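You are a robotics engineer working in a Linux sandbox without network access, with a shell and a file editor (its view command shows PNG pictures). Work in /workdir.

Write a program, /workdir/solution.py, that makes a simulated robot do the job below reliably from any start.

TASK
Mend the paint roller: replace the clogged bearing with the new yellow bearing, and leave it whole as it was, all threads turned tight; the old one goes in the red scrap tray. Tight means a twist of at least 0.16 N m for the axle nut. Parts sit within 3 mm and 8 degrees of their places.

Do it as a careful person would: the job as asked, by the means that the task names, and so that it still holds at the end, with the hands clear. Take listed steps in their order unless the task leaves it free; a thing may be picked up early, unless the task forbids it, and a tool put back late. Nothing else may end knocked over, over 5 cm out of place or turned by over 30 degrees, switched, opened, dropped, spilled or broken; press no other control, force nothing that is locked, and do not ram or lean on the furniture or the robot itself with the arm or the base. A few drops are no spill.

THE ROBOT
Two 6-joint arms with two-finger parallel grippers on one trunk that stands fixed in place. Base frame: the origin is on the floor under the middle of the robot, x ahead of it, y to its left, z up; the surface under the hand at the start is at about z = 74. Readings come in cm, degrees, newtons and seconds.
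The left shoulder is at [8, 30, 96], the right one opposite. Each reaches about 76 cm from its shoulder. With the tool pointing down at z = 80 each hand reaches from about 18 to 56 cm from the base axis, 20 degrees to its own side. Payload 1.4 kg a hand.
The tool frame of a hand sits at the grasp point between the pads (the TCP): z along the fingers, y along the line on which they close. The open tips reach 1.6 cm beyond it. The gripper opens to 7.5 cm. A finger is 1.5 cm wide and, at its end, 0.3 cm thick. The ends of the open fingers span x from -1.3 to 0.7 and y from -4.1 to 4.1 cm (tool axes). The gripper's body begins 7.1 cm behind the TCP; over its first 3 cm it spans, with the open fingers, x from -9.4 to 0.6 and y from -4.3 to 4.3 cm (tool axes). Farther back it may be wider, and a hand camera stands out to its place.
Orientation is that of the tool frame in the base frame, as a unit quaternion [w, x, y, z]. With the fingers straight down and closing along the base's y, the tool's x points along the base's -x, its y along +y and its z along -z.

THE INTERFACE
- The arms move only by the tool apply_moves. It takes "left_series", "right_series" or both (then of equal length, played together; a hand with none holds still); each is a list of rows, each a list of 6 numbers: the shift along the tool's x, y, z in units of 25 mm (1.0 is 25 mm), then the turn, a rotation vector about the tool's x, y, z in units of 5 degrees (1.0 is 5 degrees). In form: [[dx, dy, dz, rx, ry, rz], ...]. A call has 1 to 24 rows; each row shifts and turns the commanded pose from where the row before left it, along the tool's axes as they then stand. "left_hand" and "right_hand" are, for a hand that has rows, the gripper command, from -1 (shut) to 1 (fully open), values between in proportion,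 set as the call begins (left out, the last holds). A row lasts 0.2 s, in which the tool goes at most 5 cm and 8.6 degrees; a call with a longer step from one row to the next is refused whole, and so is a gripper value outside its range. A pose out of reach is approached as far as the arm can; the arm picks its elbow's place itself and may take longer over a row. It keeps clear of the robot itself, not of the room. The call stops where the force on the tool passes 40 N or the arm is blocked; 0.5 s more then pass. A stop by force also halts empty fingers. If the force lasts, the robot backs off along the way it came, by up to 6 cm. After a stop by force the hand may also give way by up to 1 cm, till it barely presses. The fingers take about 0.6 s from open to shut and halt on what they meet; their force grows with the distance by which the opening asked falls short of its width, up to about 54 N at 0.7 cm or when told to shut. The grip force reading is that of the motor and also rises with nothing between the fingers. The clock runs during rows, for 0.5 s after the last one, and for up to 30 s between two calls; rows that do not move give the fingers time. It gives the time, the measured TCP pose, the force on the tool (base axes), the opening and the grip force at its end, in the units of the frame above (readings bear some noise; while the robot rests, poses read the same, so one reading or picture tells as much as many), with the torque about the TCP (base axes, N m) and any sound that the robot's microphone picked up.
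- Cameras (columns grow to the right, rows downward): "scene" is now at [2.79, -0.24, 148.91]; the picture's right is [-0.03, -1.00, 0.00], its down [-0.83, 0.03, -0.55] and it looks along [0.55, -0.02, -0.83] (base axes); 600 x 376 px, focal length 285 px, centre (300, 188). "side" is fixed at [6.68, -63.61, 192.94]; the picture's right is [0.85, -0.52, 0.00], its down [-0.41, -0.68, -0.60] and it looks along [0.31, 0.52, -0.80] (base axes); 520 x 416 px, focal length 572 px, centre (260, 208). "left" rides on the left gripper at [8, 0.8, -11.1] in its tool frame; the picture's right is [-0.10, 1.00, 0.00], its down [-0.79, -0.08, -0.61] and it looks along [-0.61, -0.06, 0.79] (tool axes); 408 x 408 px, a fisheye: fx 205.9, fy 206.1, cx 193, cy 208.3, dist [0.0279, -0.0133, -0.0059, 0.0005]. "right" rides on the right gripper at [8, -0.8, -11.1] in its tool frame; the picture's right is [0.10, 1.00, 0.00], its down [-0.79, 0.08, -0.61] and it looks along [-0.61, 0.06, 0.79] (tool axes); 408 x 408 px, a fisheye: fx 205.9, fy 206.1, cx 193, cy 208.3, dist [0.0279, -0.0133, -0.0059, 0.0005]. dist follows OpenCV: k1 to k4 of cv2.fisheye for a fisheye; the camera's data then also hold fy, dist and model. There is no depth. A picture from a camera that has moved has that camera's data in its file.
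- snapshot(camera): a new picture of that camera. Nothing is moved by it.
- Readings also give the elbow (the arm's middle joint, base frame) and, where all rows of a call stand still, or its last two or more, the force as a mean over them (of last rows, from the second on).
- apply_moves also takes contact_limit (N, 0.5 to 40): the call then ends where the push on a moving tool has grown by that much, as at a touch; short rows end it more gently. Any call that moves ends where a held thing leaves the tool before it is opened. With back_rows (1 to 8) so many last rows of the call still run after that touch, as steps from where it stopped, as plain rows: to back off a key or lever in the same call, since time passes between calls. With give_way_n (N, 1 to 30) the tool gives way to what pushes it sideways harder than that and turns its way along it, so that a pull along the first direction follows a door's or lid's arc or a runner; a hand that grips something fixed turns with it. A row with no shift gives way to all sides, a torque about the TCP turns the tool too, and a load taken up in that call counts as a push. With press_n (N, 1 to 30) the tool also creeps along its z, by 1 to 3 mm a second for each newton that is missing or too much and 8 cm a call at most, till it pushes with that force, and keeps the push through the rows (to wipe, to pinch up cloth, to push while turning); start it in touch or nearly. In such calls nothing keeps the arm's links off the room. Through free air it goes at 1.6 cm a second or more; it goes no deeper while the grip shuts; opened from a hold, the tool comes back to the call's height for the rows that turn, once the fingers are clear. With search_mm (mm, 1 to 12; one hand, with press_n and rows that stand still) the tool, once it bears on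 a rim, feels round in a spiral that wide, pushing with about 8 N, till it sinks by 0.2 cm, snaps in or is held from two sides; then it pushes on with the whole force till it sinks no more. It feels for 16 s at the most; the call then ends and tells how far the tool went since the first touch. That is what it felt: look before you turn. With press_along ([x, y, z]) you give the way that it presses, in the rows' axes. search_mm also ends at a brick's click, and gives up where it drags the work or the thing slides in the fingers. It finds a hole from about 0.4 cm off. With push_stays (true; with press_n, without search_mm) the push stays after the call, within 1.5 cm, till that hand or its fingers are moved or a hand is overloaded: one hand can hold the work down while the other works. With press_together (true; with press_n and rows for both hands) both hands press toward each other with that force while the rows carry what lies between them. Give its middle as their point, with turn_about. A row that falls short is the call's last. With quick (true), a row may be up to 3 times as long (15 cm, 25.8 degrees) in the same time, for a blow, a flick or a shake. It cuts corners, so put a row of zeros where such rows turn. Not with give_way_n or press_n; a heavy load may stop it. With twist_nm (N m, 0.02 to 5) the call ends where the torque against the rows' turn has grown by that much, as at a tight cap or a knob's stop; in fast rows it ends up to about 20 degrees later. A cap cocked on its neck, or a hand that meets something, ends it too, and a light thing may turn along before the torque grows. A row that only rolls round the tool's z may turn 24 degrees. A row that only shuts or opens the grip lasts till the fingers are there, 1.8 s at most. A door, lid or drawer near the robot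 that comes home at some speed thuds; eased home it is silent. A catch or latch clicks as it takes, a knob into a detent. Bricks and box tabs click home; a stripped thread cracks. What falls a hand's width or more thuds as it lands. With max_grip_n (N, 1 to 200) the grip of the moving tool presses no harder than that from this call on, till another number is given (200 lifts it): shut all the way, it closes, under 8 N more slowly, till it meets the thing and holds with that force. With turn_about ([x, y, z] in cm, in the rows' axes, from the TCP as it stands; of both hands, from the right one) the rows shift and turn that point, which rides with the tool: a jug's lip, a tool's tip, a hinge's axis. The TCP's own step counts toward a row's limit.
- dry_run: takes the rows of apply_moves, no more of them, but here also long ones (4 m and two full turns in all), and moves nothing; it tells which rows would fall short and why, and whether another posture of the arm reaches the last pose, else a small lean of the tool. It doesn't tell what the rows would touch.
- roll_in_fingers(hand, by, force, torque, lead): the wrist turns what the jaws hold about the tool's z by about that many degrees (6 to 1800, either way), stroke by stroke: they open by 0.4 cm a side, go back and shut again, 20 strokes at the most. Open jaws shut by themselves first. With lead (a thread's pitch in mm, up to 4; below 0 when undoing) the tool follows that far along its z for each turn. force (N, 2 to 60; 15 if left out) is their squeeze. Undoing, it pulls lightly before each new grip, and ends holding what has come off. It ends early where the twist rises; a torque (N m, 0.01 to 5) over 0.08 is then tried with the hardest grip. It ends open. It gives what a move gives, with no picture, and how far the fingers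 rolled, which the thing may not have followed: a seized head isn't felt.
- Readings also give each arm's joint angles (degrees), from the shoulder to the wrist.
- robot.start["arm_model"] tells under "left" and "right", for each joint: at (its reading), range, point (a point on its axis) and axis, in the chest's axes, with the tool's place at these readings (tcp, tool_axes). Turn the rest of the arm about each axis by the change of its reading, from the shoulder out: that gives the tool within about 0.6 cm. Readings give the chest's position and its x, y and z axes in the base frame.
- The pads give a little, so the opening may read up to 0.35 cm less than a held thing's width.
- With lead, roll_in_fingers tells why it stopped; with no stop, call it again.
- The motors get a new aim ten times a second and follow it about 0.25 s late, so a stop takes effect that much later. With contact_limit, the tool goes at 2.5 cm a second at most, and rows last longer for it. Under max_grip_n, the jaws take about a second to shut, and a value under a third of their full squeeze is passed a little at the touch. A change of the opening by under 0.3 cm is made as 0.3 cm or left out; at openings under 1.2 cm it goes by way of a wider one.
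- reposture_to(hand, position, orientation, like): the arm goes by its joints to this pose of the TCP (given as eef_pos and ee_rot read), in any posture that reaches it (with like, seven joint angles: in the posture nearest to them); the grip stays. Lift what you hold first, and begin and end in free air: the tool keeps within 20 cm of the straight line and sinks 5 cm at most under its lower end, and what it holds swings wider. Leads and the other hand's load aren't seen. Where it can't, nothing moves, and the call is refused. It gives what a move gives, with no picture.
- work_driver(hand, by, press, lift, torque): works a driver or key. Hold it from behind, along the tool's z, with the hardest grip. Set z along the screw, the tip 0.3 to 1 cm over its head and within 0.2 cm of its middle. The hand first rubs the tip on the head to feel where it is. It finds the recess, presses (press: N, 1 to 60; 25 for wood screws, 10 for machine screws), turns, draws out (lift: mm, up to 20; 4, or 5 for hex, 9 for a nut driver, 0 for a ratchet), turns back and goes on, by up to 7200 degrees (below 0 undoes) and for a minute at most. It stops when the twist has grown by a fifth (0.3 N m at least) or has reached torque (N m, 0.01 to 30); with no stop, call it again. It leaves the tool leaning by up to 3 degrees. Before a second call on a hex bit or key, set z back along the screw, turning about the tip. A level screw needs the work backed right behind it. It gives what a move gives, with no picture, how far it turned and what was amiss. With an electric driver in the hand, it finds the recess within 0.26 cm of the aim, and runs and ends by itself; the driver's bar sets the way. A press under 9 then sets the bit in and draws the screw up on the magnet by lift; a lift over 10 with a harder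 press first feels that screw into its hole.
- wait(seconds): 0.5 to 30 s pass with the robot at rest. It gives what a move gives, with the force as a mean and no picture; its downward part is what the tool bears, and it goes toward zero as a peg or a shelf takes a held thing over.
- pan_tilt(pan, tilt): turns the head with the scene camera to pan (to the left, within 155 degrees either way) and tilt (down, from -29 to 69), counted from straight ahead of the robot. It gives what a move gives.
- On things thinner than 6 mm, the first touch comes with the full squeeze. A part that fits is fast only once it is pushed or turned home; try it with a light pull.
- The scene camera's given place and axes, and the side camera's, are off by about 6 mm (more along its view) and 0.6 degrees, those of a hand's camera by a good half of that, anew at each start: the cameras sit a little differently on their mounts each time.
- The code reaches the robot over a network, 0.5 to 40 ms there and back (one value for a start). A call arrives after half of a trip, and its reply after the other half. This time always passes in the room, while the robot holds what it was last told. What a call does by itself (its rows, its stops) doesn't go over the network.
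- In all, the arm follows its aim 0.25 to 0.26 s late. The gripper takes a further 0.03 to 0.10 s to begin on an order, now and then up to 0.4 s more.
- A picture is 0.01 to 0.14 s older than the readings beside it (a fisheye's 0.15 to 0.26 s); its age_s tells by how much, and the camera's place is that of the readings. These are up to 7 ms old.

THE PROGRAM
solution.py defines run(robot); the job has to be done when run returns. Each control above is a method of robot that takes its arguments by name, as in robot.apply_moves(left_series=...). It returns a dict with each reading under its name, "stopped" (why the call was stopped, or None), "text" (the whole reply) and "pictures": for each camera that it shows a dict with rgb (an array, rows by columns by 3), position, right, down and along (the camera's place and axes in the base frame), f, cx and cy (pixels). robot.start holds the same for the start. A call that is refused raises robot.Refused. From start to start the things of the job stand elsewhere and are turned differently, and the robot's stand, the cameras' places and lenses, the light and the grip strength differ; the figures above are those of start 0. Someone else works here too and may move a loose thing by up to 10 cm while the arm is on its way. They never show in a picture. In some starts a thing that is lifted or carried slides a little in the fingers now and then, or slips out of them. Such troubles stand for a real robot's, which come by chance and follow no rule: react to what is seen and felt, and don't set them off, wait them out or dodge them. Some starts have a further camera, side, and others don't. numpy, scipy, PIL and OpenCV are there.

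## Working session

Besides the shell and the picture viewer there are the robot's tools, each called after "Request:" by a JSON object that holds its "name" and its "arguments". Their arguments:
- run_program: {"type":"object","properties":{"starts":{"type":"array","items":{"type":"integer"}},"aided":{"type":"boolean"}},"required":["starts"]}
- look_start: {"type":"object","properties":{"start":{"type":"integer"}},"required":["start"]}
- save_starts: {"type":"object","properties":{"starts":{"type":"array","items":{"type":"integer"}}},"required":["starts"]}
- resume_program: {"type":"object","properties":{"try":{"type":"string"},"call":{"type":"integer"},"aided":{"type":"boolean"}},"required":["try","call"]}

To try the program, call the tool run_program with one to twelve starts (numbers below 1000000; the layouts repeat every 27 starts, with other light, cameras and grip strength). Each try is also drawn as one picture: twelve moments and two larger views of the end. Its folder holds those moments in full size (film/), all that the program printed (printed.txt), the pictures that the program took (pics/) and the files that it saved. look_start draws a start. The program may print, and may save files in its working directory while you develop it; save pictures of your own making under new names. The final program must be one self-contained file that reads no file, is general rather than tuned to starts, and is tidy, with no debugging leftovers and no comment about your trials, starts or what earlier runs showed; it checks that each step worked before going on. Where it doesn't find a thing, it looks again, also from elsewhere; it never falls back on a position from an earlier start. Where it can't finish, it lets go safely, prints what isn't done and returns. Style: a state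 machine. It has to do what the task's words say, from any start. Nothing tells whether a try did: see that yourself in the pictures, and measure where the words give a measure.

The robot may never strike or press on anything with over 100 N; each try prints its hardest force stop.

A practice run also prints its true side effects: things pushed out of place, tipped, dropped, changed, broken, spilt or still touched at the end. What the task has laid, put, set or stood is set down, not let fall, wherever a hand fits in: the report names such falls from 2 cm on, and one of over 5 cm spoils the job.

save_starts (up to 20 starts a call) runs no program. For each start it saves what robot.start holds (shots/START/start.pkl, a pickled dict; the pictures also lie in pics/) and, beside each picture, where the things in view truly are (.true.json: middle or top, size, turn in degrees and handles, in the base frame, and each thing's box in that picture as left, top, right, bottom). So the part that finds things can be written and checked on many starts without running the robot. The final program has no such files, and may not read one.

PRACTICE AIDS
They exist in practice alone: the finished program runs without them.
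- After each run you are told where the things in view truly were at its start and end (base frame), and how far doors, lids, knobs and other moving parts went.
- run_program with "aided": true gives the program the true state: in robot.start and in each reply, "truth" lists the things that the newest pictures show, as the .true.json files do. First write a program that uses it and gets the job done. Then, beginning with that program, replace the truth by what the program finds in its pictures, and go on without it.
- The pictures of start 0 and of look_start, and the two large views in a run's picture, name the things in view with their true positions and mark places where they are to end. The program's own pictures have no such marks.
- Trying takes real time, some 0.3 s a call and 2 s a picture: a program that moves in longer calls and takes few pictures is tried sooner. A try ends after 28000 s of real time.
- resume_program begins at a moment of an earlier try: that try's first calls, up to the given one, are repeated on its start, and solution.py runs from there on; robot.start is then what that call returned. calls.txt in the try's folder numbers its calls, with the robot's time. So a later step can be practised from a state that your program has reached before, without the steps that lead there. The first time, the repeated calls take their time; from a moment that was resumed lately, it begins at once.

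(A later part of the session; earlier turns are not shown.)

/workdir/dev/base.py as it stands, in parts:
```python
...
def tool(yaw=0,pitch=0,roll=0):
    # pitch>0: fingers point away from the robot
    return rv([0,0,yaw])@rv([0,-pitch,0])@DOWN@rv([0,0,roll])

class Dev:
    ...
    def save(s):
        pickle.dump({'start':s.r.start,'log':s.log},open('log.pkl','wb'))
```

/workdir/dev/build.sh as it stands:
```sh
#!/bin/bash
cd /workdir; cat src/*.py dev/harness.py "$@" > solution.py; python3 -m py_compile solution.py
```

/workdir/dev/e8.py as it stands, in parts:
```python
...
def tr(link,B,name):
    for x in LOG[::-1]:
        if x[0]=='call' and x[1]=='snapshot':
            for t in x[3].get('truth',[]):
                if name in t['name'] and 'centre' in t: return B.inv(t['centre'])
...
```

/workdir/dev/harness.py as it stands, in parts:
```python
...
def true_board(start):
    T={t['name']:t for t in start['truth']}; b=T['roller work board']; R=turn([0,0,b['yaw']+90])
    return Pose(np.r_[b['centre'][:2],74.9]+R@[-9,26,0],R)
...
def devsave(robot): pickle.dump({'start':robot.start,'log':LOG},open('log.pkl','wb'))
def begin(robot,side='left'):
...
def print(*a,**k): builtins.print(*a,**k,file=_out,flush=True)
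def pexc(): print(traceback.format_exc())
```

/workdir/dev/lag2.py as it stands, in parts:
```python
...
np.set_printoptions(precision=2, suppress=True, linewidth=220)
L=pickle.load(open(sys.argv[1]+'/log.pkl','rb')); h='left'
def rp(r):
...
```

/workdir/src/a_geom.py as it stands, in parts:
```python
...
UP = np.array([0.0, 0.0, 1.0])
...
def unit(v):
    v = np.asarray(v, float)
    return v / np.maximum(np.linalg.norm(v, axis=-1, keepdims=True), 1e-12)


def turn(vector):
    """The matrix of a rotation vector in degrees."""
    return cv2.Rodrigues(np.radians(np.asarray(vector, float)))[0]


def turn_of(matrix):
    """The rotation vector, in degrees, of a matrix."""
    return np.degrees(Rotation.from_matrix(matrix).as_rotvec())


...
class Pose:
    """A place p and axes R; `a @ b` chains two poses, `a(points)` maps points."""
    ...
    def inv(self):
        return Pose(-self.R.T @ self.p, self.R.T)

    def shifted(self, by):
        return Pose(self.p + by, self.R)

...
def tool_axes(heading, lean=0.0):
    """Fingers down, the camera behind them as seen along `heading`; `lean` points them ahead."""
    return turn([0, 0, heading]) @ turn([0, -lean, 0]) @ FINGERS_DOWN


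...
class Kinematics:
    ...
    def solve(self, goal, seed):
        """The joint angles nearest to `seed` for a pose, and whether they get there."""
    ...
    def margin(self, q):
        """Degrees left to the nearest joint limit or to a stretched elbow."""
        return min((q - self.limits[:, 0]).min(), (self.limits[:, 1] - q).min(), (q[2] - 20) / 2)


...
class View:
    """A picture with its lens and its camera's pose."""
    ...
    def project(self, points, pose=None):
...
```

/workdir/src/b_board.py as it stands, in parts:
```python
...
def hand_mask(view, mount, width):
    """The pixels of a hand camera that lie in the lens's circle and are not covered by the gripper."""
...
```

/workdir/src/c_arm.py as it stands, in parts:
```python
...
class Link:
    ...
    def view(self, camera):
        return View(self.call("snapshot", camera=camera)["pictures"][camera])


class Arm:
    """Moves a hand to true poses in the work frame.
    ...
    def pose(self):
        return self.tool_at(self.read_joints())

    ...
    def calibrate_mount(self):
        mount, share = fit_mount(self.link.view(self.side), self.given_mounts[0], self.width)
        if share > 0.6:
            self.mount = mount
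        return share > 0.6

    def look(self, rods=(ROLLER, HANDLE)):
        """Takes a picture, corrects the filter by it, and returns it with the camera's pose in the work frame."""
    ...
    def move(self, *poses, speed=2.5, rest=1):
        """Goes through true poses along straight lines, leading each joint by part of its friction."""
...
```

View /tmp/m.png

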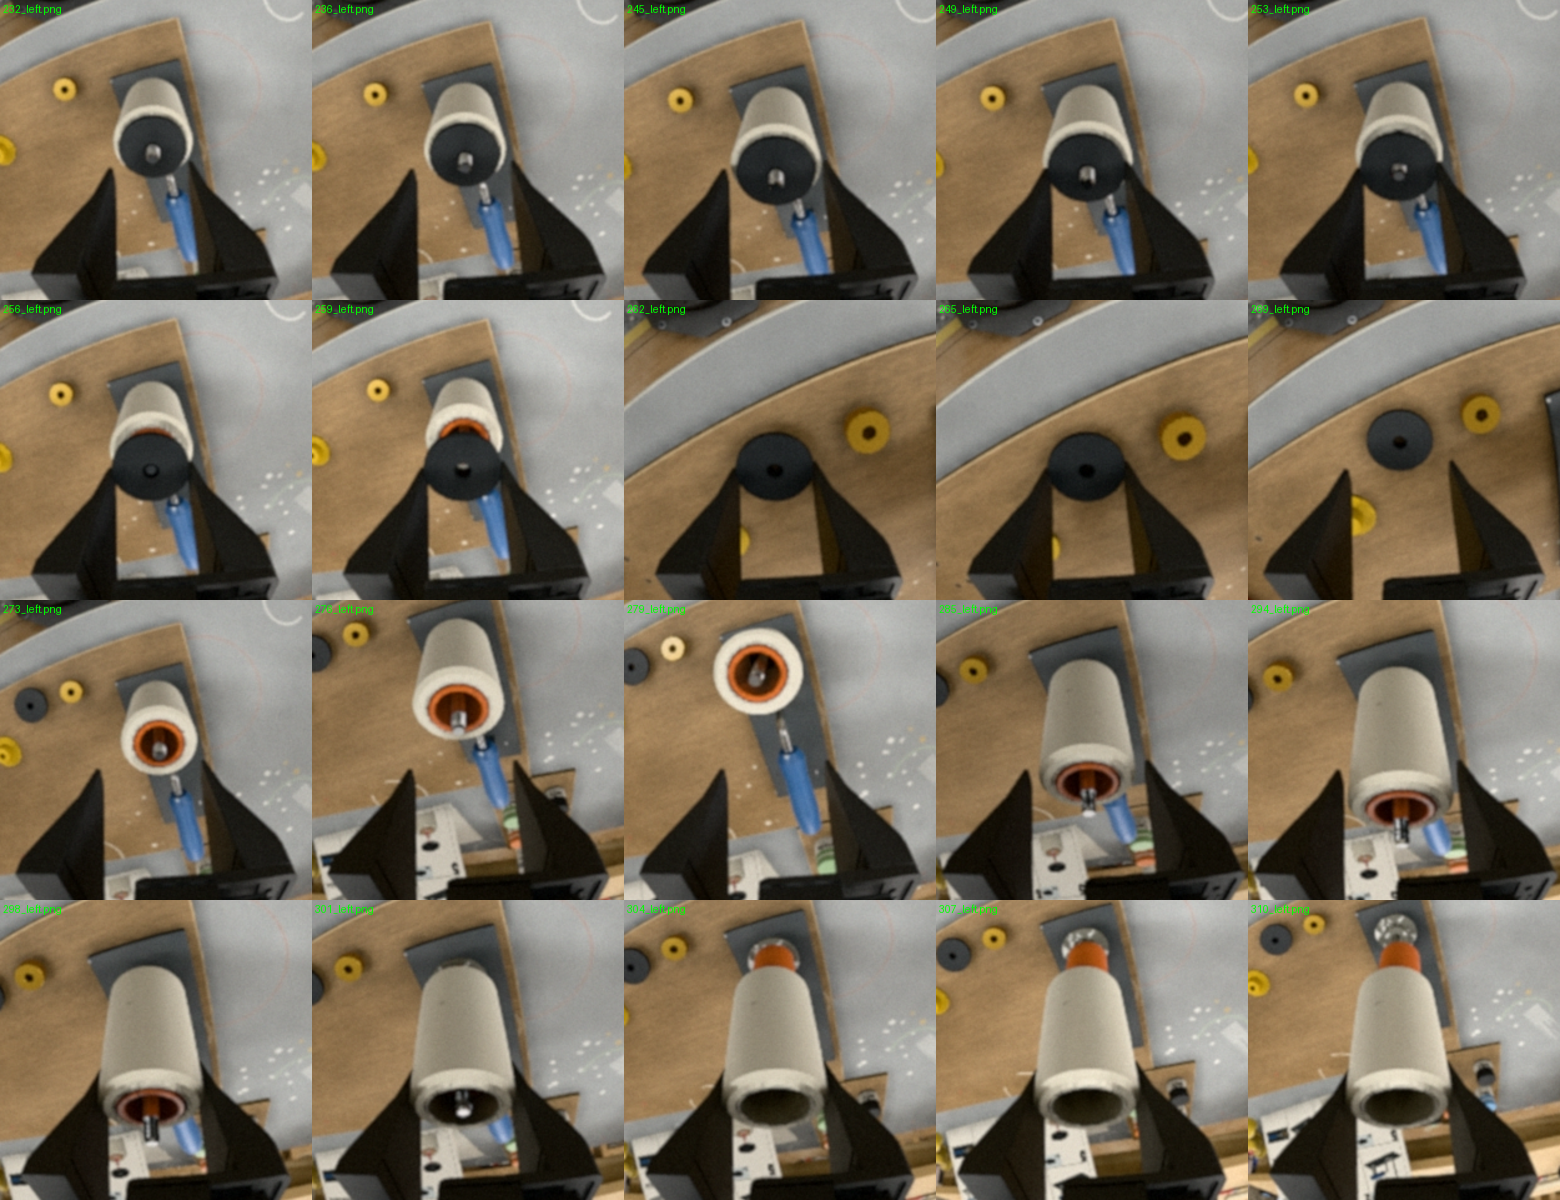

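View /workdir/runs/012_start10/film.png

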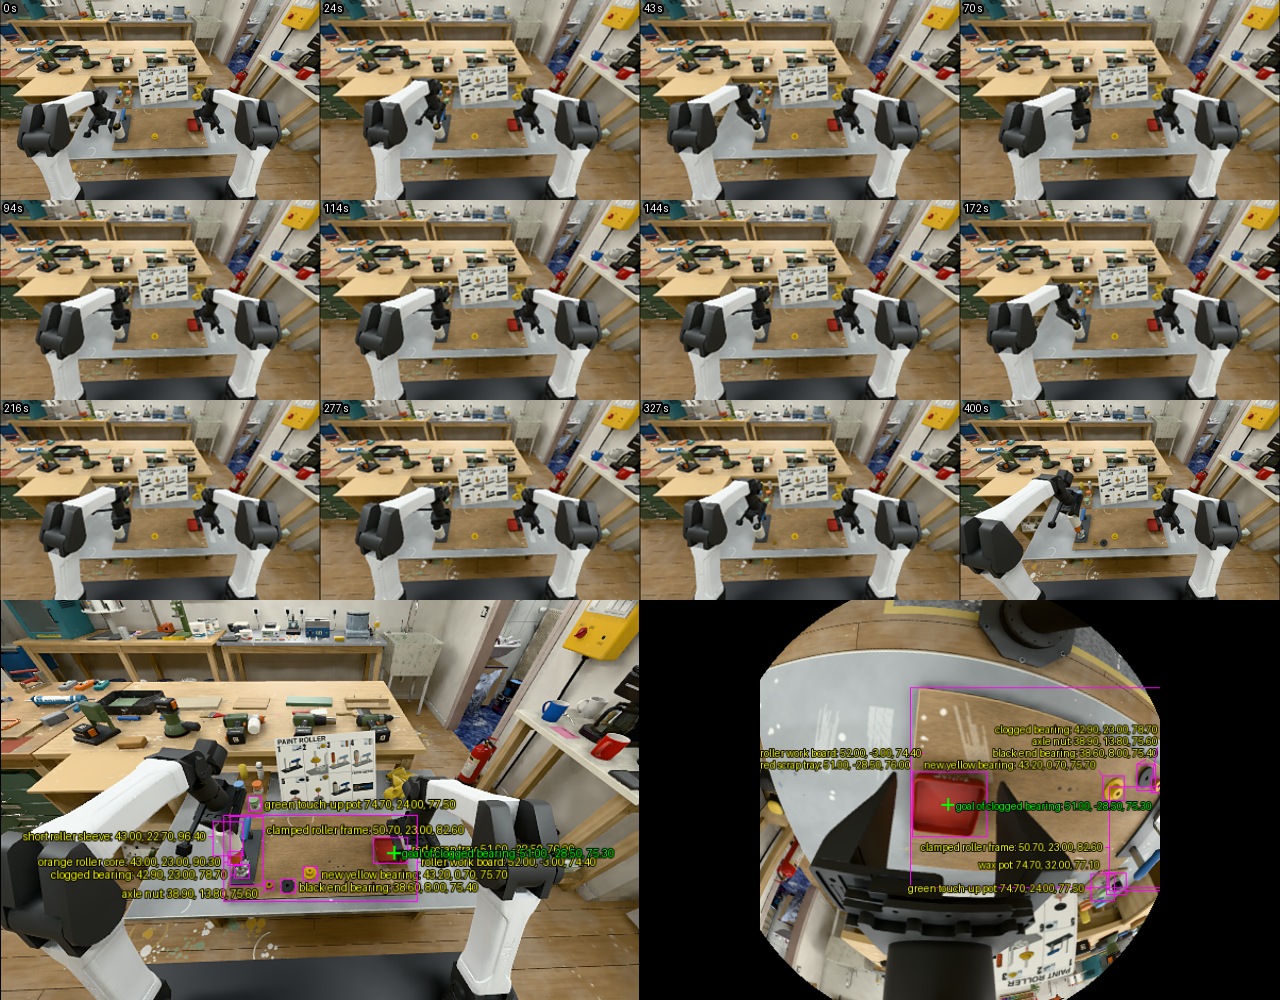

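```bash
cd /workdir && cat > dev/lib.py <<'EOF'
import sys,pickle,glob,json
for f in sorted(glob.glob('/workdir/src/*.py')): exec(open(f).read())
from PIL import Image, ImageDraw
np.set_printoptions(precision=2, suppress=True, linewidth=220)
def load(run):
    d=glob.glob(f'/workdir/runs/{run}*')[0]; return pickle.load(open(d+'/log.pkl','rb'))
def looks(L):
    out=[]; pic=None
    for x in L['log']:
        if x[0]=='call' and x[1]=='snapshot': pic=x
        if x[0]=='look':
            v=View(pic[3]['pictures'][x[1]]); v.read=v.pose; m=x[2]; v.pose=Pose(*m['pose']); v.tool=Pose(*m['tool']); v.n=m['n']; v.width=m['width']; v.agreement=m['agree']; v.side=x[1]
            v.truth=pic[3].get('truth',[]); v.mount=v.tool.inv@v.pose; v.free=hand_mask(v,v.mount,v.width); v.meta=m; out.append(v)
    return out
def true_board(start):
    T={t['name']:t for t in start['truth']}; b=T['roller work board']; R=turn([0,0,b['yaw']+90])
    return Pose(np.r_[b['centre'][:2],74.9]+R@[-9,26,0],R)
def rect(v,origin,ex,ey,half=3.2,res=.02,grid=.5):
    t=np.arange(-half,half+1e-6,res); P=np.array(origin,float)+t[None,:,None]*np.array(ex)+t[::-1,None,None]*np.array(ey)
    px=v.project(P).astype(np.float32); im=cv2.remap(v.rgb,px[...,0],px[...,1],cv2.INTER_CUBIC).clip(0,255).astype(np.uint8)
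    n=len(t)
    if grid:
        for g in np.arange(-int(half/grid),int(half/grid)+1)*grid:
            k=int(round((g+half)/res)); w=3 if abs(g-round(g))>.01 else 6
            im[n//2-w:n//2+w,k]=(0,255,0); im[k,n//2-w:n//2+w]=(0,255,0)
    return im
def plan(v,c,**k): return rect(v,c,(1,0,0),(0,1,0),**k)
def elev(v,c,**k):
    d=np.array(c)-v.pose.p; d[2]=0; d=unit(d); return rect(v,c,np.cross(d,UP),UP,**k)
def tile(ims,cols,path='/tmp/m.png',labels=None):
    h=max(i.shape[0] for i in ims); w=max(i.shape[1] for i in ims); W=np.zeros((h*((len(ims)+cols-1)//cols),w*min(cols,len(ims)),3),np.uint8)
    for k,i in enumerate(ims):
        i=np.ascontiguousarray(i).clip(0,255).astype(np.uint8)
        if labels: cv2.putText(i,str(labels[k]),(3,12),0,.4,(0,255,0))
        W[(k//cols)*h:(k//cols)*h+i.shape[0],(k%cols)*w:(k%cols)*w+i.shape[1]]=i
    Image.fromarray(W).save(path)
EOF
cat > /tmp/a.py <<'EOF'
exec(open('/workdir/dev/lib.py').read())
L=load('012'); V=looks(L); print([(v.n,v.tool.p.round(1).tolist()) for v in V[-22:]])
D={v.n:v for v in V}; W=V[-20:]
ims=[plan(W[12],(0,0,13.45)),plan(W[11],(0,0,13.45)),plan(W[14],(0,0,13.45)),elev(W[14],(0,0,14)),
     plan(W[6],W[6].tool.p*[1,1,0]+[0,0,15.6]),plan(W[9],(-4.4,-15,1.1)),plan(W[9],(-4.1,-9.2,1.5)),plan(W[19],(0,0,3.5))]
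tile(ims,4)
EOF
python3 /tmp/a.py
```

```text
[(189, [-4.0, -9.2, 2.3]), (193, [-4.0, -9.1, 5.8]), (196, [0.2, -0.1, 18.0]), (200, [-0.0, -0.1, 17.3]), (209, [0.0, -0.1, 15.2]), (213, [0.1, -0.0, 15.4]), (216, [0.2, -0.1, 16.1]), (219, [0.1, -0.0, 17.0]), (222, [0.1, -0.1, 18.7]), (225, [-4.1, -15.1, 3.1]), (228, [-4.2, -15.1, 2.4]), (232, [-4.0, -15.3, 5.8]), (235, [-0.1, -0.5, 18.8]), (238, [1.8, -0.4, 17.8]), (241, [5.3, -0.4, 18.1]), (247, [-0.3, 0.0, 13.8]), (255, [-0.0, -0.1, 11.9]), (259, [0.0, 0.0, 12.0]), (262, [-0.0, 0.0, 13.7]), (265, [0.0, -0.3, 17.7]), (268, [-0.0, -0.3, 20.7]), (271, [0.0, -0.2, 25.1])]
```

View /tmp/m.png

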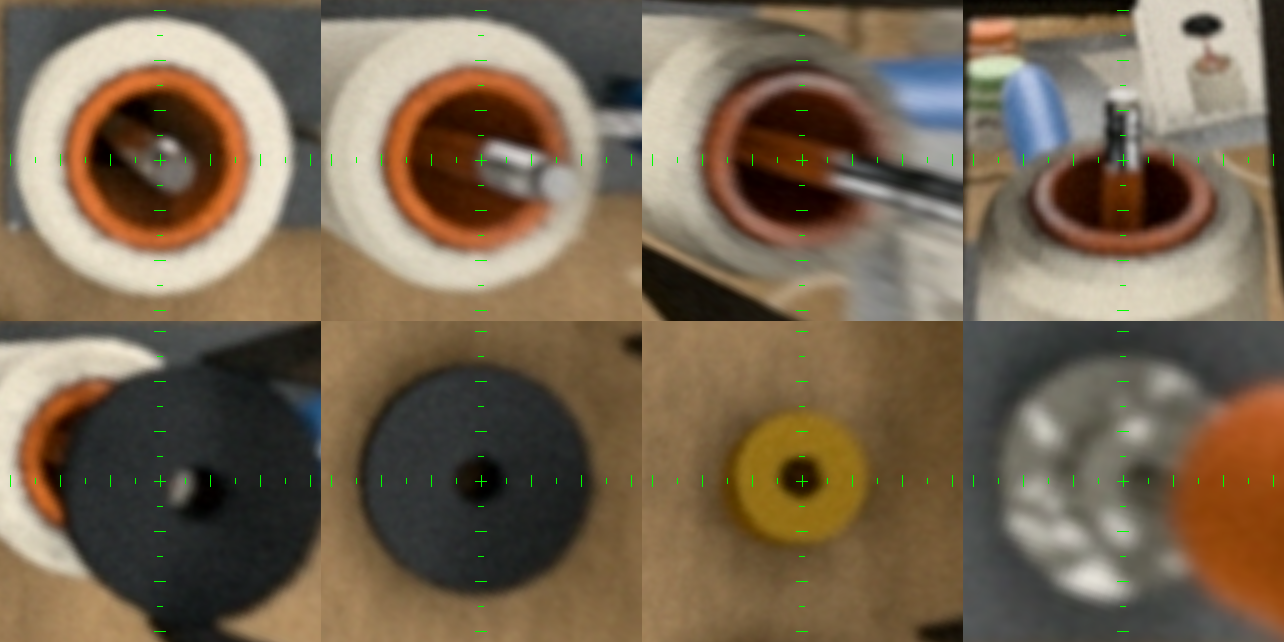

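```bash
cd /workdir && cat > /tmp/a.py <<'EOF'
exec(open('/workdir/dev/lib.py').read())
S=pickle.load(open('shots/0/start.pkl','rb'))
for s in ('left','right'):
    K=Kinematics(S,s); print(K.limits.T,K.home); print(K.points,K.axes)
rows=[]
for n in range(27):
    S=pickle.load(open(f'shots/{n}/start.pkl','rb'))
    T={}
    for f in glob.glob(f'shots/{n}/pics/*.true.json'):
        d=json.load(open(f)); d=d if isinstance(d,list) else d.get('things',d)
        for t in d: T[t['name']]=t
    B=true_board({'truth':list(T.values())})
    sh={s:B.inv(Kinematics(S,s).points[0]) for s in ('left','right')}
    y=T.get('new yellow bearing')
    print(n,B.p,'yaw',round(turn_of(B.R)[2]),'L',sh['left'][:2],np.hypot(*sh['left'][:2]).round(1),'R',sh['right'][:2],np.hypot(*sh['right'][:2]).round(1),'new',B.inv(y['centre']) if y else None,y and y['size'])
EOF
python3 /tmp/a.py
```

```text
[[-148.  -88.    2.  -88.    2. -118.]
 [ 173.  118.  175.   88.  178.  118.]] [ 0.34 26.49 93.31 59.39 89.41 -0.42]
[[  5.99  30.02  91.92]
 [  7.99  30.01  96.01]
 [ 19.77  29.94 119.64]
 [ 44.01  29.79 112.67]
 [ 48.06  29.77 105.33]
 [ 44.16  29.76 101.74]] [[ 0.    0.   -1.  ]
 [ 0.01  1.    0.  ]
 [ 0.01  1.    0.  ]
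 [ 0.01  1.    0.  ]
 [ 1.   -0.01  0.01]
 [-0.01  0.01  1.  ]]
[[-148.  -88.    2.  -88.    2. -118.]
 [ 173.  118.  175.   88.  178.  118.]] [-0.35 26.66 93.35 59.41 90.66 -0.33]
[[  5.99 -29.98  91.92]
 [  7.99 -29.99  96.01]
 [ 19.83 -30.06 119.6 ]
 [ 44.05 -30.21 112.54]
 [ 48.08 -30.24 105.18]
 [ 44.16 -30.25 101.61]] [[ 0.    0.    1.  ]
 [ 0.01  1.    0.  ]
 [ 0.01  1.    0.  ]
 [ 0.01  1.    0.  ]
 [-1.    0.01 -0.01]
 [ 0.01 -0.01 -1.  ]]
0 [43.  23.  74.9] yaw 0 L [-37.01   7.02] 37.7 R [-37.01 -52.98] 64.6 new [  2.8 -21.4   0.8] [4.7, 4.7, 1.7]
1 [48.  23.  74.9] yaw 0 L [-41.98   7.01] 42.6 R [-41.98 -52.99] 67.6 new [-0.5 -9.9  0.8] [4.7, 4.7, 1.7]
2 [48.  18.  74.9] yaw 0 L [-42.    12.01] 43.7 R [-42.   -47.99] 63.8 new [ -7.4 -10.4   0.8] [4.7, 4.7, 1.7]
3 [48.  18.  74.9] yaw 0 L [-42.    12.01] 43.7 R [-42.   -47.99] 63.8 new [ -3.6 -18.1   0.8] [4.7, 4.7, 1.7]
4 [48.  23.  74.9] yaw 0 L [-42.     6.99] 42.6 R [-42.   -53.01] 67.6 new [  1.9 -19.9   0.8] [4.7, 4.7, 1.7]
5 [43.  23.  74.9] yaw 0 L [-37.     7.01] 37.7 R [-37.   -52.99] 64.6 new [ -6.8 -12.7   0.8] [4.7, 4.7, 1.7]
6 [38.  28.  74.9] yaw 0 L [-32.     2.02] 32.1 R [-32.   -57.98] 66.2 new [ -3.8 -18.2   0.8] [4.7, 4.7, 1.7]
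7 [48.  23.  74.9] yaw 0 L [-41.99   7.  ] 42.6 R [-41.99 -53.  ] 67.6 new [  4.2 -10.2   0.8] [4.7, 4.7, 1.7]
8 [43.  28.  74.9] yaw 0 L [-36.99   1.99] 37.0 R [-36.99 -58.01] 68.8 new [ -0.1 -12.1   0.8] [4.7, 4.7, 1.7]
9 [43.  28.  74.9] yaw 0 L [-37.   2.] 37.1 R [-37. -58.] 68.8 new [  2.6 -12.2   0.8] [4.7, 4.7, 1.7]
10 [43.  23.  74.9] yaw 0 L [-36.99   7.  ] 37.6 R [-36.99 -53.  ] 64.6 new [  0.2 -22.3   0.8] [4.7, 4.7, 1.7]
11 [48.  33.  74.9] yaw 0 L [-42.    -3.01] 42.1 R [-42.   -63.01] 75.7 new [  1.4 -10.4   0.8] [4.7, 4.7, 1.7]
12 [ 43.12 -10.65  74.9 ] yaw -45 L [-54.99   2.5 ] 55.0 R [-12.57 -39.93] 41.9 new [ -4.01 -17.94   0.8 ] [4.7, 4.7, 1.7]
13 [46.62 -7.05 74.9 ] yaw -45 L [-54.91  -2.52] 55.0 R [-12.48 -44.95] 46.7 new [ -5.42 -19.35   0.8 ] [4.7, 4.7, 1.7]
14 [48.  23.  74.9] yaw 0 L [-41.99   7.  ] 42.6 R [-41.99 -53.  ] 67.6 new [  1.5 -12.1   0.8] [4.7, 4.7, 1.7]
15 [43.  23.  74.9] yaw 0 L [-37.01   6.99] 37.7 R [-37.01 -53.01] 64.7 new [ -3.2 -16.5   0.8] [4.7, 4.7, 1.7]
16 [48.  18.  74.9] yaw 0 L [-41.99  12.02] 43.7 R [-41.99 -47.98] 63.8 new [  0.  -20.5   0.8] [4.7, 4.7, 1.7]
17 [38.  23.  74.9] yaw 0 L [-31.99   7.01] 32.7 R [-31.99 -52.99] 61.9 new [ -4.3 -15.1   0.8] [4.7, 4.7, 1.7]
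18 [48.  28.  74.9] yaw 0 L [-42.   2.] 42.0 R [-42. -58.] 71.6 new [ -4.9 -19.5   0.8] [4.7, 4.7, 1.7]
19 [48.  28.  74.9] yaw 0 L [-41.99   2.01] 42.0 R [-41.99 -57.99] 71.6 new [  0.7 -17.1   0.8] [4.7, 4.7, 1.7]
20 [48.  23.  74.9] yaw 0 L [-41.99   7.  ] 42.6 R [-41.99 -53.  ] 67.6 new [ -6.3 -12.3   0.8] [4.7, 4.7, 1.7]
21 [48.  18.  74.9] yaw 0 L [-41.99  12.  ] 43.7 R [-41.99 -48.  ] 63.8 new [  6.1 -12.5   0.8] [4.7, 4.7, 1.7]
22 [43.  33.  74.9] yaw 0 L [-37.01  -3.  ] 37.1 R [-37.01 -63.  ] 73.1 new [  0.1 -18.6   0.8] [4.7, 4.7, 1.7]
23 [48.  23.  74.9] yaw 0 L [-41.98   7.  ] 42.6 R [-41.98 -53.  ] 67.6 new [  3.9 -19.1   0.8] [4.7, 4.7, 1.7]
24 [48.  28.  74.9] yaw 0 L [-42.     2.02] 42.0 R [-42.   -57.98] 71.6 new [  2.2 -21.7   0.8] [4.7, 4.7, 1.7]
25 [48.  18.  74.9] yaw 0 L [-42.    11.98] 43.7 R [-42.   -48.02] 63.8 new [ -2.8 -22.6   0.8] [4.7, 4.7, 1.7]
26 [48.  23.  74.9] yaw 0 L [-42.   7.] 42.6 R [-42. -53.] 67.6 new [  5.9 -17.6   0.8] [4.7, 4.7, 1.7]
```

```bash
cd /workdir && cat > dev/e9.py <<'EOF'
def at(x,y,z,h,l=0): return Pose((x,y,z),tool_axes(h,l))
def run(robot):
    try:
        link,B,a,hd=begin(robot)
        b=Arm(link,'right'); b.board=B
        b.move(b.pose.shifted([-3,0,7])); print(b.calibrate_mount())
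        for P in (at(0,-42,22,10,15),at(0,-42,22,60,15),at(0,-42,22,-40,15)):
            b.move(P); print(b.look().agreement)
        b.move(at(-4,-42,22,90,0),at(-4,-33,22,90,45)); b.look()
        a.move(at(-4,-10,20,0,0)); a.look(); b.look()
        a.move(at(-4,-10,20,90,0)); a.look(); b.look()
        a.move(at(-4,-10,20,-90,0)); a.look(); b.look()
        a.move(at(-4,-10,22,hd,0),at(-3,0,22,hd,0))
        x,y=0.2,-22.3
        b.move(at(x,y-5,12,70,20),at(x,y-1,4,70,20)); b.look()
        b.move(at(x,y-1,3,70,35)); b.look()
        b.move(at(x,y+1,2.5,70,35)); b.look()
        b.move(at(x,y+5,5,70,0)); b.look()
        b.move(at(x,y+8,3,70,0)); b.look()
    except Exception: pexc()
    finally: devsave(robot)
EOF
dev/build.sh dev/e9.py
```

```text
(no output)
```

Request:
{"name": "run_program", "arguments": {"starts": [10], "aided": true}}

```text
start 10: the program ran to its end; ended at 49 s after 39 calls; force stops 0; side effects: none; picture: runs/013_start10/film.png
truly, at the start (base frame, cm): new yellow bearing middle [43.2, 0.7, 75.7], turned 127.0 degrees; short roller sleeve middle [43.0, 23.0, 83.3], turned -90.0 degrees; black end bearing middle [43.0, 23.0, 88.3], turned -90.0 degrees; axle nut middle [43.0, 23.0, 89.7], turned -90.0 degrees; clogged bearing middle [43.0, 23.0, 78.7], turned -90.0 degrees; roller scrap top [51.0, -28.5, 75.3], turned -90.0 degrees; red scrap tray middle [51.0, -28.5, 76.0], turned -90.0 degrees; clamped roller frame middle [50.7, 23.0, 82.6], turned -90.0 degrees; roller work board middle [52.0, -3.0, 74.4], turned -90.0 degrees; wax pot middle [74.7, 32.0, 77.1], turned -90.0 degrees; green touch-up pot middle [74.7, 24.0, 77.5], turned -90.0 degrees
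truly, at the end (base frame, cm): new yellow bearing middle [43.2, 0.7, 75.7], turned 127.0 degrees; short roller sleeve middle [43.0, 23.0, 83.3], turned -90.0 degrees; black end bearing middle [43.0, 23.0, 88.3], turned -90.0 degrees; axle nut middle [43.0, 23.0, 89.7], turned -90.0 degrees; roller scrap top [51.0, -28.5, 75.3], turned -90.0 degrees; clamped roller frame middle [50.7, 23.0, 82.6], turned -90.0 degrees; roller work board middle [52.0, -3.0, 74.4], turned -90.0 degrees; red scrap tray middle [51.0, -28.5, 76.0], turned -90.0 degrees; green touch-up pot middle [74.7, 24.0, 77.5], turned -90.0 degrees; wax pot middle [74.7, 32.0, 77.1], turned -90.0 degrees
```

```bash
cd /workdir && cat runs/013*/out.txt | cut -c1-170; cat > /tmp/a.py <<'EOF'
exec(open('/workdir/dev/lib.py').read())
L=load('013'); V=looks(L); print([(i,v.side,v.tool.p.round(1).tolist(),round(v.agreement,2)) for i,v in enumerate(V)])
ims=[]
for i in (8,10,12):
    a,b=V[i],V[i+1]; T=a.tool
    ex,ez=T.R[:,0],T.R[:,2]
    if i==8: im=rect(b,T([0,0,-9]),ex,-ez,half=13,res=.065,grid=1)
    else: im=rect(b,T([0,0,-9]),T.R[:,1],-ez,half=13,res=.065,grid=1)
    ims.append(im*1.6)
for v in V[14:17]: ims.append(elev(v,(0.2,-22.3,1),res=.016))
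for v in V[17:19]: ims.append(plan(v,(0.2,-22.3,1.7),res=.016))
tile(ims,4)
EOF
python3 /tmp/a.py
```

```text
mount True [ 0.13  0.22 -0.41  0.16  0.2  -0.05]
state 0.928030303030303 [ 0.33 -0.37  0.17  0.56  1.12 -0.56]
True
0.7386363636363636
0.7770034843205574
0.8958333333333334
Traceback (most recent call last):
  File "solution.py", line 590, in run
    a.move(at(-4,-10,20,-90,0)); a.look(); b.look()
    ~~~~~~^^^^^^^^^^^^^^^^^^^^^
  File "solution.py", line 508, in move
    raise Trouble(f"a pose is out of the {self.side} arm's reach")
<run_path>.Trouble: a pose is out of the left arm's reach

[(0, 'left', [-3.3, 0.3, 22.0], np.float64(0.93)), (1, 'left', [-2.2, -0.0, 20.7], np.float64(1.0)), (2, 'left', [-2.0, 0.2, 20.7], np.float64(0.96)), (3, 'left', [-1.9, -0.1, 20.0], np.float64(0.93)), (4, 'right', [-0.1, -42.3, 22.4], np.float64(0.74)), (5, 'right', [0.3, -42.0, 22.0], np.float64(0.78)), (6, 'right', [-0.0, -41.8, 22.0], np.float64(0.9)), (7, 'right', [-3.9, -33.2, 21.8], np.float64(0.68)), (8, 'left', [-3.5, -9.8, 20.0], np.float64(0.92)), (9, 'right', [-3.9, -33.2, 21.8], np.float64(0.69)), (10, 'left', [-4.0, -10.1, 19.8], np.float64(0.9)), (11, 'right', [-4.0, -33.2, 21.8], np.float64(0.68))]Traceback (most recent call last):
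  File "/tmp/a.py", line 5, in <module>
    a,b=V[i],V[i+1]; T=a.tool
        ~^^^
IndexError: list index out of range
```

View /tmp/m.png

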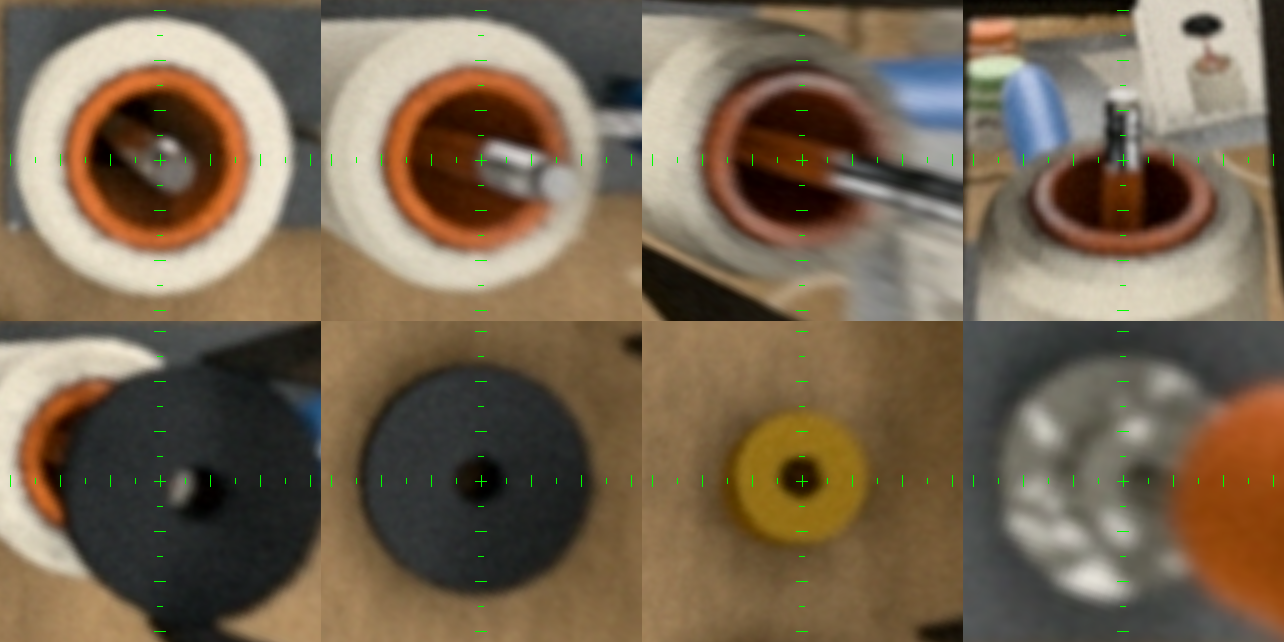

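```bash
cd /workdir && sed -i 's/a.move(at(-4,-10,20,-90,0))/a.move(at(-4,-10,20,0,0),at(-4,-10,20,-90,0))/' dev/e9.py && dev/build.sh dev/e9.py
```

```text
(no output)
```

Request:
{"name": "run_program", "arguments": {"starts": [10], "aided": true}}

```text
start 10: the program ran to its end; ended at 71 s after 55 calls; force stops 0; side effects: none; picture: runs/014_start10/film.png
truly, at the start (base frame, cm): new yellow bearing middle [43.2, 0.7, 75.7], turned 127.0 degrees; short roller sleeve middle [43.0, 23.0, 83.3], turned -90.0 degrees; black end bearing middle [43.0, 23.0, 88.3], turned -90.0 degrees; axle nut middle [43.0, 23.0, 89.7], turned -90.0 degrees; clogged bearing middle [43.0, 23.0, 78.7], turned -90.0 degrees; roller scrap top [51.0, -28.5, 75.3], turned -90.0 degrees; red scrap tray middle [51.0, -28.5, 76.0], turned -90.0 degrees; clamped roller frame middle [50.7, 23.0, 82.6], turned -90.0 degrees; roller work board middle [52.0, -3.0, 74.4], turned -90.0 degrees; wax pot middle [74.7, 32.0, 77.1], turned -90.0 degrees; green touch-up pot middle [74.7, 24.0, 77.5], turned -90.0 degrees
truly, at the end (base frame, cm): new yellow bearing middle [43.2, 0.7, 75.7], turned 127.0 degrees; short roller sleeve middle [43.0, 23.0, 83.3], turned -90.0 degrees; black end bearing middle [43.0, 23.0, 88.3], turned -90.0 degrees; axle nut middle [43.0, 23.0, 89.7], turned -90.0 degrees; clogged bearing middle [43.0, 23.0, 78.7], turned -90.0 degrees; roller work board middle [52.0, -3.0, 74.4], turned -90.0 degrees; clamped roller frame middle [50.7, 23.0, 82.6], turned -90.0 degrees; red scrap tray middle [51.0, -28.5, 76.0], turned -90.0 degrees; green touch-up pot middle [74.7, 24.0, 77.5], turned -90.0 degrees; wax pot middle [74.7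, 32.0, 77.1], turned -90.0 degrees; roller leaflet middle [85.4, -7.4, 87.3], turned -82.0 degrees
```

```bash
cd /workdir && tail -n +7 runs/014*/out.txt | cut -c1-170; sed -i "s/load('013')/load('014')/" /tmp/a.py; python3 /tmp/a.py | cut -c400-
```

```text
Traceback (most recent call last):
  File "solution.py", line 596, in run
    b.move(at(x,y+5,5,70,0)); b.look()
    ~~~~~~^^^^^^^^^^^^^^^^^^
  File "solution.py", line 508, in move
    raise Trouble(f"a pose is out of the {self.side} arm's reach")
<run_path>.Trouble: a pose is out of the right arm's reach

oat64(0.68)), (8, 'left', [-3.6, -9.8, 20.0], np.float64(0.92)), (9, 'right', [-4.0, -33.2, 21.7], np.float64(0.69)), (10, 'left', [-4.1, -10.0, 19.8], np.float64(0.9)), (11, 'right', [-4.0, -33.2, 21.7], np.float64(0.68)), (12, 'left', [-4.0, -10.0, 19.6], np.float64(0.99)), (13, 'right', [-4.0, -33.2, 21.7], np.float64(0.68)), (14, 'right', [0.3, -23.9, 3.7], np.float64(0.53)), (15, 'right', [-0.2, -23.4, 2.4], np.float64(0.53)), (16, 'right', [0.8, -21.5, 2.8], np.float64(0.55))]
```

View /tmp/m.png

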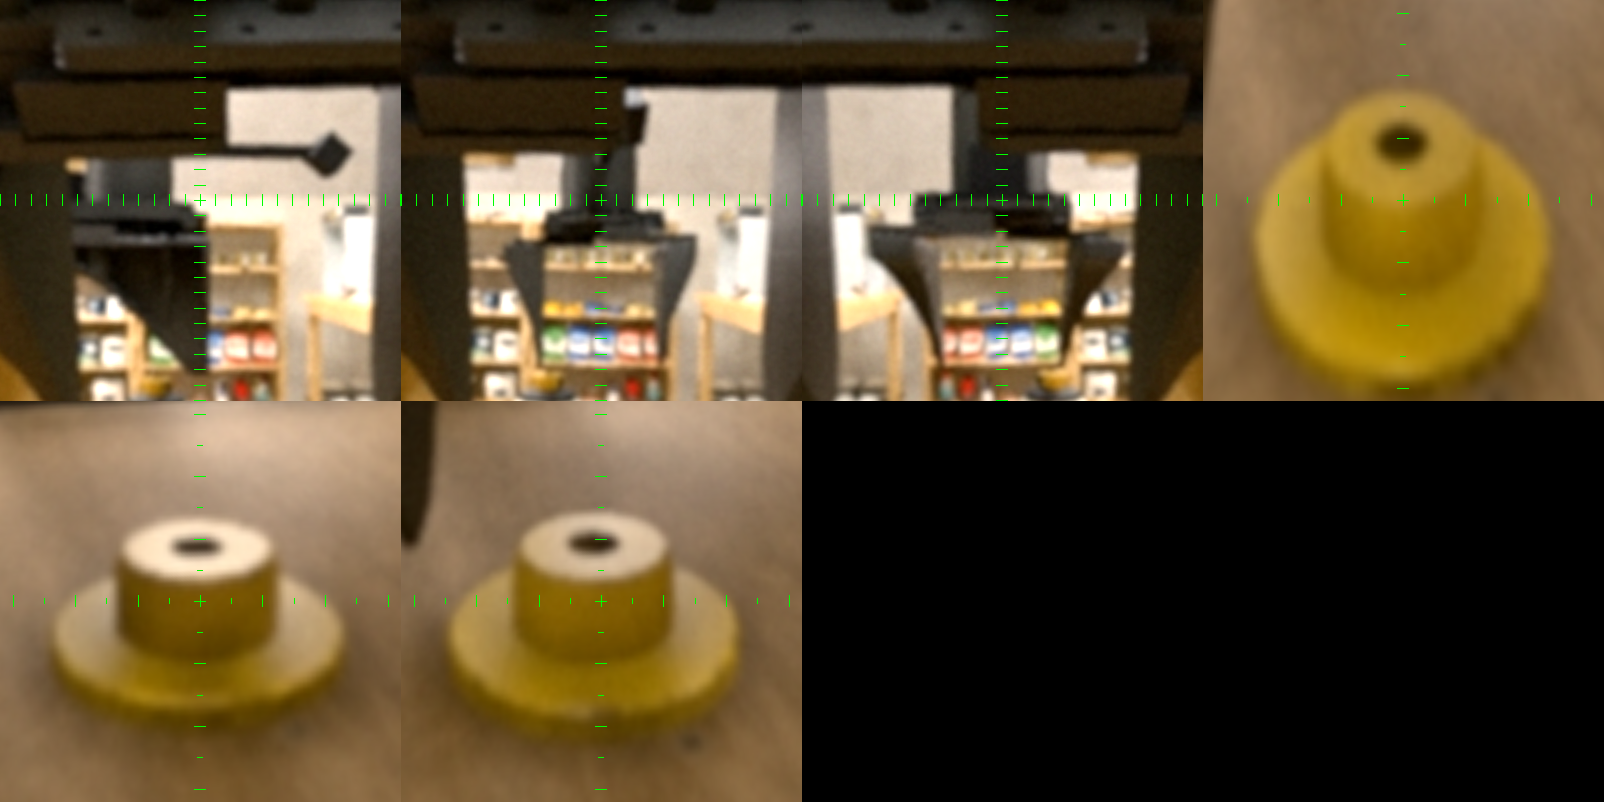

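```bash
cd /workdir
cat > /tmp/a.py <<'EOF'
exec(open('/workdir/dev/lib.py').read())
S=pickle.load(open('shots/0/start.pkl','rb')); K=Kinematics(S,'left'); sh=K.points[0]
def m(r,z,roll,lean):
    P=Pose((sh[0]+r,sh[1],z+74.9),tool_axes(roll,lean))
    q,ok=K.solve(P,np.r_[0,40,80,50,90,roll]); return K.margin(q) if ok else -99
print('max r with margin>=5 for z, by (roll,lean)')
for roll,lean in ((0,0),(0,10),(0,20),(0,30),(0,45),(0,-10),(60,0),(60,15),(90,0),(-90,0),(90,-10),(-90,-10),(100,-10),(-100,-10),(105,-15),(-105,-15)):
    out=[]
    for z in (2,3,5,9,16,18,20,23,26):
        rs=[r for r in range(14,72) if m(r,z,roll,lean)>=5]
        out.append(f'{z}:{min(rs)}-{max(rs)}' if rs else f'{z}:--')
    print((roll,lean),' '.join(out))
EOF
python3 /tmp/a.py
```

```text
max r with margin>=5 for z, by (roll,lean)
(0, 0) 2:14-48 3:14-48 5:14-48 9:14-47 16:14-43 18:14-42 20:14-39 23:14-35 26:18-27
(0, 10) 2:14-52 3:14-52 5:14-52 9:14-51 16:14-49 18:14-48 20:14-46 23:14-44 26:14-40
(0, 20) 2:16-56 3:15-56 5:14-56 9:14-55 16:14-53 18:14-52 20:14-51 23:14-50 26:14-48
(0, 30) 2:21-61 3:20-61 5:19-60 9:14-60 16:14-58 18:14-57 20:14-56 23:14-54 26:14-53
(0, 45) 2:27-66 3:27-66 5:26-66 9:23-66 16:14-64 18:14-64 20:14-63 23:14-62 26:14-60
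(0, -10) 2:14-44 3:14-44 5:14-43 9:14-42 16:14-36 18:14-34 20:14-31 23:16-21 26:--
(60, 0) 2:14-50 3:14-50 5:14-50 9:14-49 16:14-45 18:14-44 20:14-41 23:14-37 26:20-29
(60, 15) 2:14-53 3:14-53 5:14-53 9:14-52 16:14-50 18:14-49 20:14-47 23:14-44 26:15-40
(90, 0) 2:14-52 3:14-52 5:14-52 9:14-51 16:14-47 18:14-46 20:14-44 23:14-39 26:22-31
(-90, 0) 2:14-52 3:14-52 5:14-52 9:14-51 16:14-47 18:14-46 20:14-44 23:14-39 26:22-31
(90, -10) 2:14-52 3:14-52 5:14-51 9:14-51 16:14-47 18:14-46 20:14-43 23:14-39 26:23-30
(-90, -10) 2:14-52 3:14-52 5:14-51 9:14-51 16:14-47 18:14-46 20:14-43 23:14-39 26:23-30
(100, -10) 2:14-53 3:14-53 5:14-53 9:14-52 16:14-49 18:14-48 20:14-46 23:14-42 26:21-35
(-100, -10) 2:14-53 3:14-53 5:14-53 9:14-52 16:14-49 18:14-48 20:14-46 23:14-42 26:21-35
(105, -15) 2:14-54 3:14-54 5:14-54 9:14-53 16:14-51 18:14-49 20:14-48 23:15-44 26:20-39
(-105, -15) 2:14-54 3:14-54 5:14-54 9:14-53 16:14-51 18:14-49 20:14-48 23:15-44 26:20-39
```

```bash
cd /workdir && cat > /tmp/a.py <<'EOF'
exec(open('/workdir/dev/lib.py').read())
L=load('014'); V=looks(L)
L2=load('012'); V2=looks(L2); W=V2[-20:]
def circles(v,c,prof,im,half,res,cc):
    d=np.array(cc)-v.pose.p; d[2]=0; d=unit(d); ex=np.cross(d,UP)
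    im=np.ascontiguousarray(im)
    for r,z in prof:
        a=np.linspace(0,2*np.pi,60); P=np.c_[c[0]+r*np.cos(a),c[1]+r*np.sin(a),np.full(60,z)]
        ray=P-v.pose.p; t=((np.array(cc)-v.pose.p)@d)/(ray@d); Q=v.pose.p+ray*t[:,None]-cc
        for x,y in zip((Q@ex+half)/res,(half-Q[:,2])/res): cv2.circle(im,(int(round(x)),int(round(y))),0,(255,0,255))
    return im
ims=[]
for v in (V[7],V[13]): ims.append(elev(v,(0,0,13.5),half=4,res=.02))
ims.append(circles(W[14],(0,0),[(2.72,12.95),(2.35,13.4),(1.77,13.5),(1.45,13.5),(.37,15.3)],elev(W[14],(0,0,13),half=4,res=.02),4,.02,np.array([0,0,13.])))
ims.append(circles(W[14],(0,0),[(2.72,3.95),(2.35,3.5),(2.35,3.0)],elev(W[14],(0,0,2),half=4,res=.02),4,.02,np.array([0,0,2.])))
for v in (V2[0],V2[4]): ims.append(circles(v,(0,0),[(1.33,15.5),(1.33,14.7),(.4,15.5),(2.35,14),(2.35,13.4)],elev(v,(0,0,14),half=4,res=.02),4,.02,np.array([0,0,14.])))
for v in (W[14],W[8]): ims.append(circles(v,(-4.1,-9.2),[(1.33,1.5),(1.33,.7),(.4,1.5)],elev(v,(-4.1,-9.2,1),half=4,res=.02),4,.02,np.array([-4.1,-9.2,1.])))
tile(ims,4)
EOF
python3 /tmp/a.py
```

```text
(no output)
```

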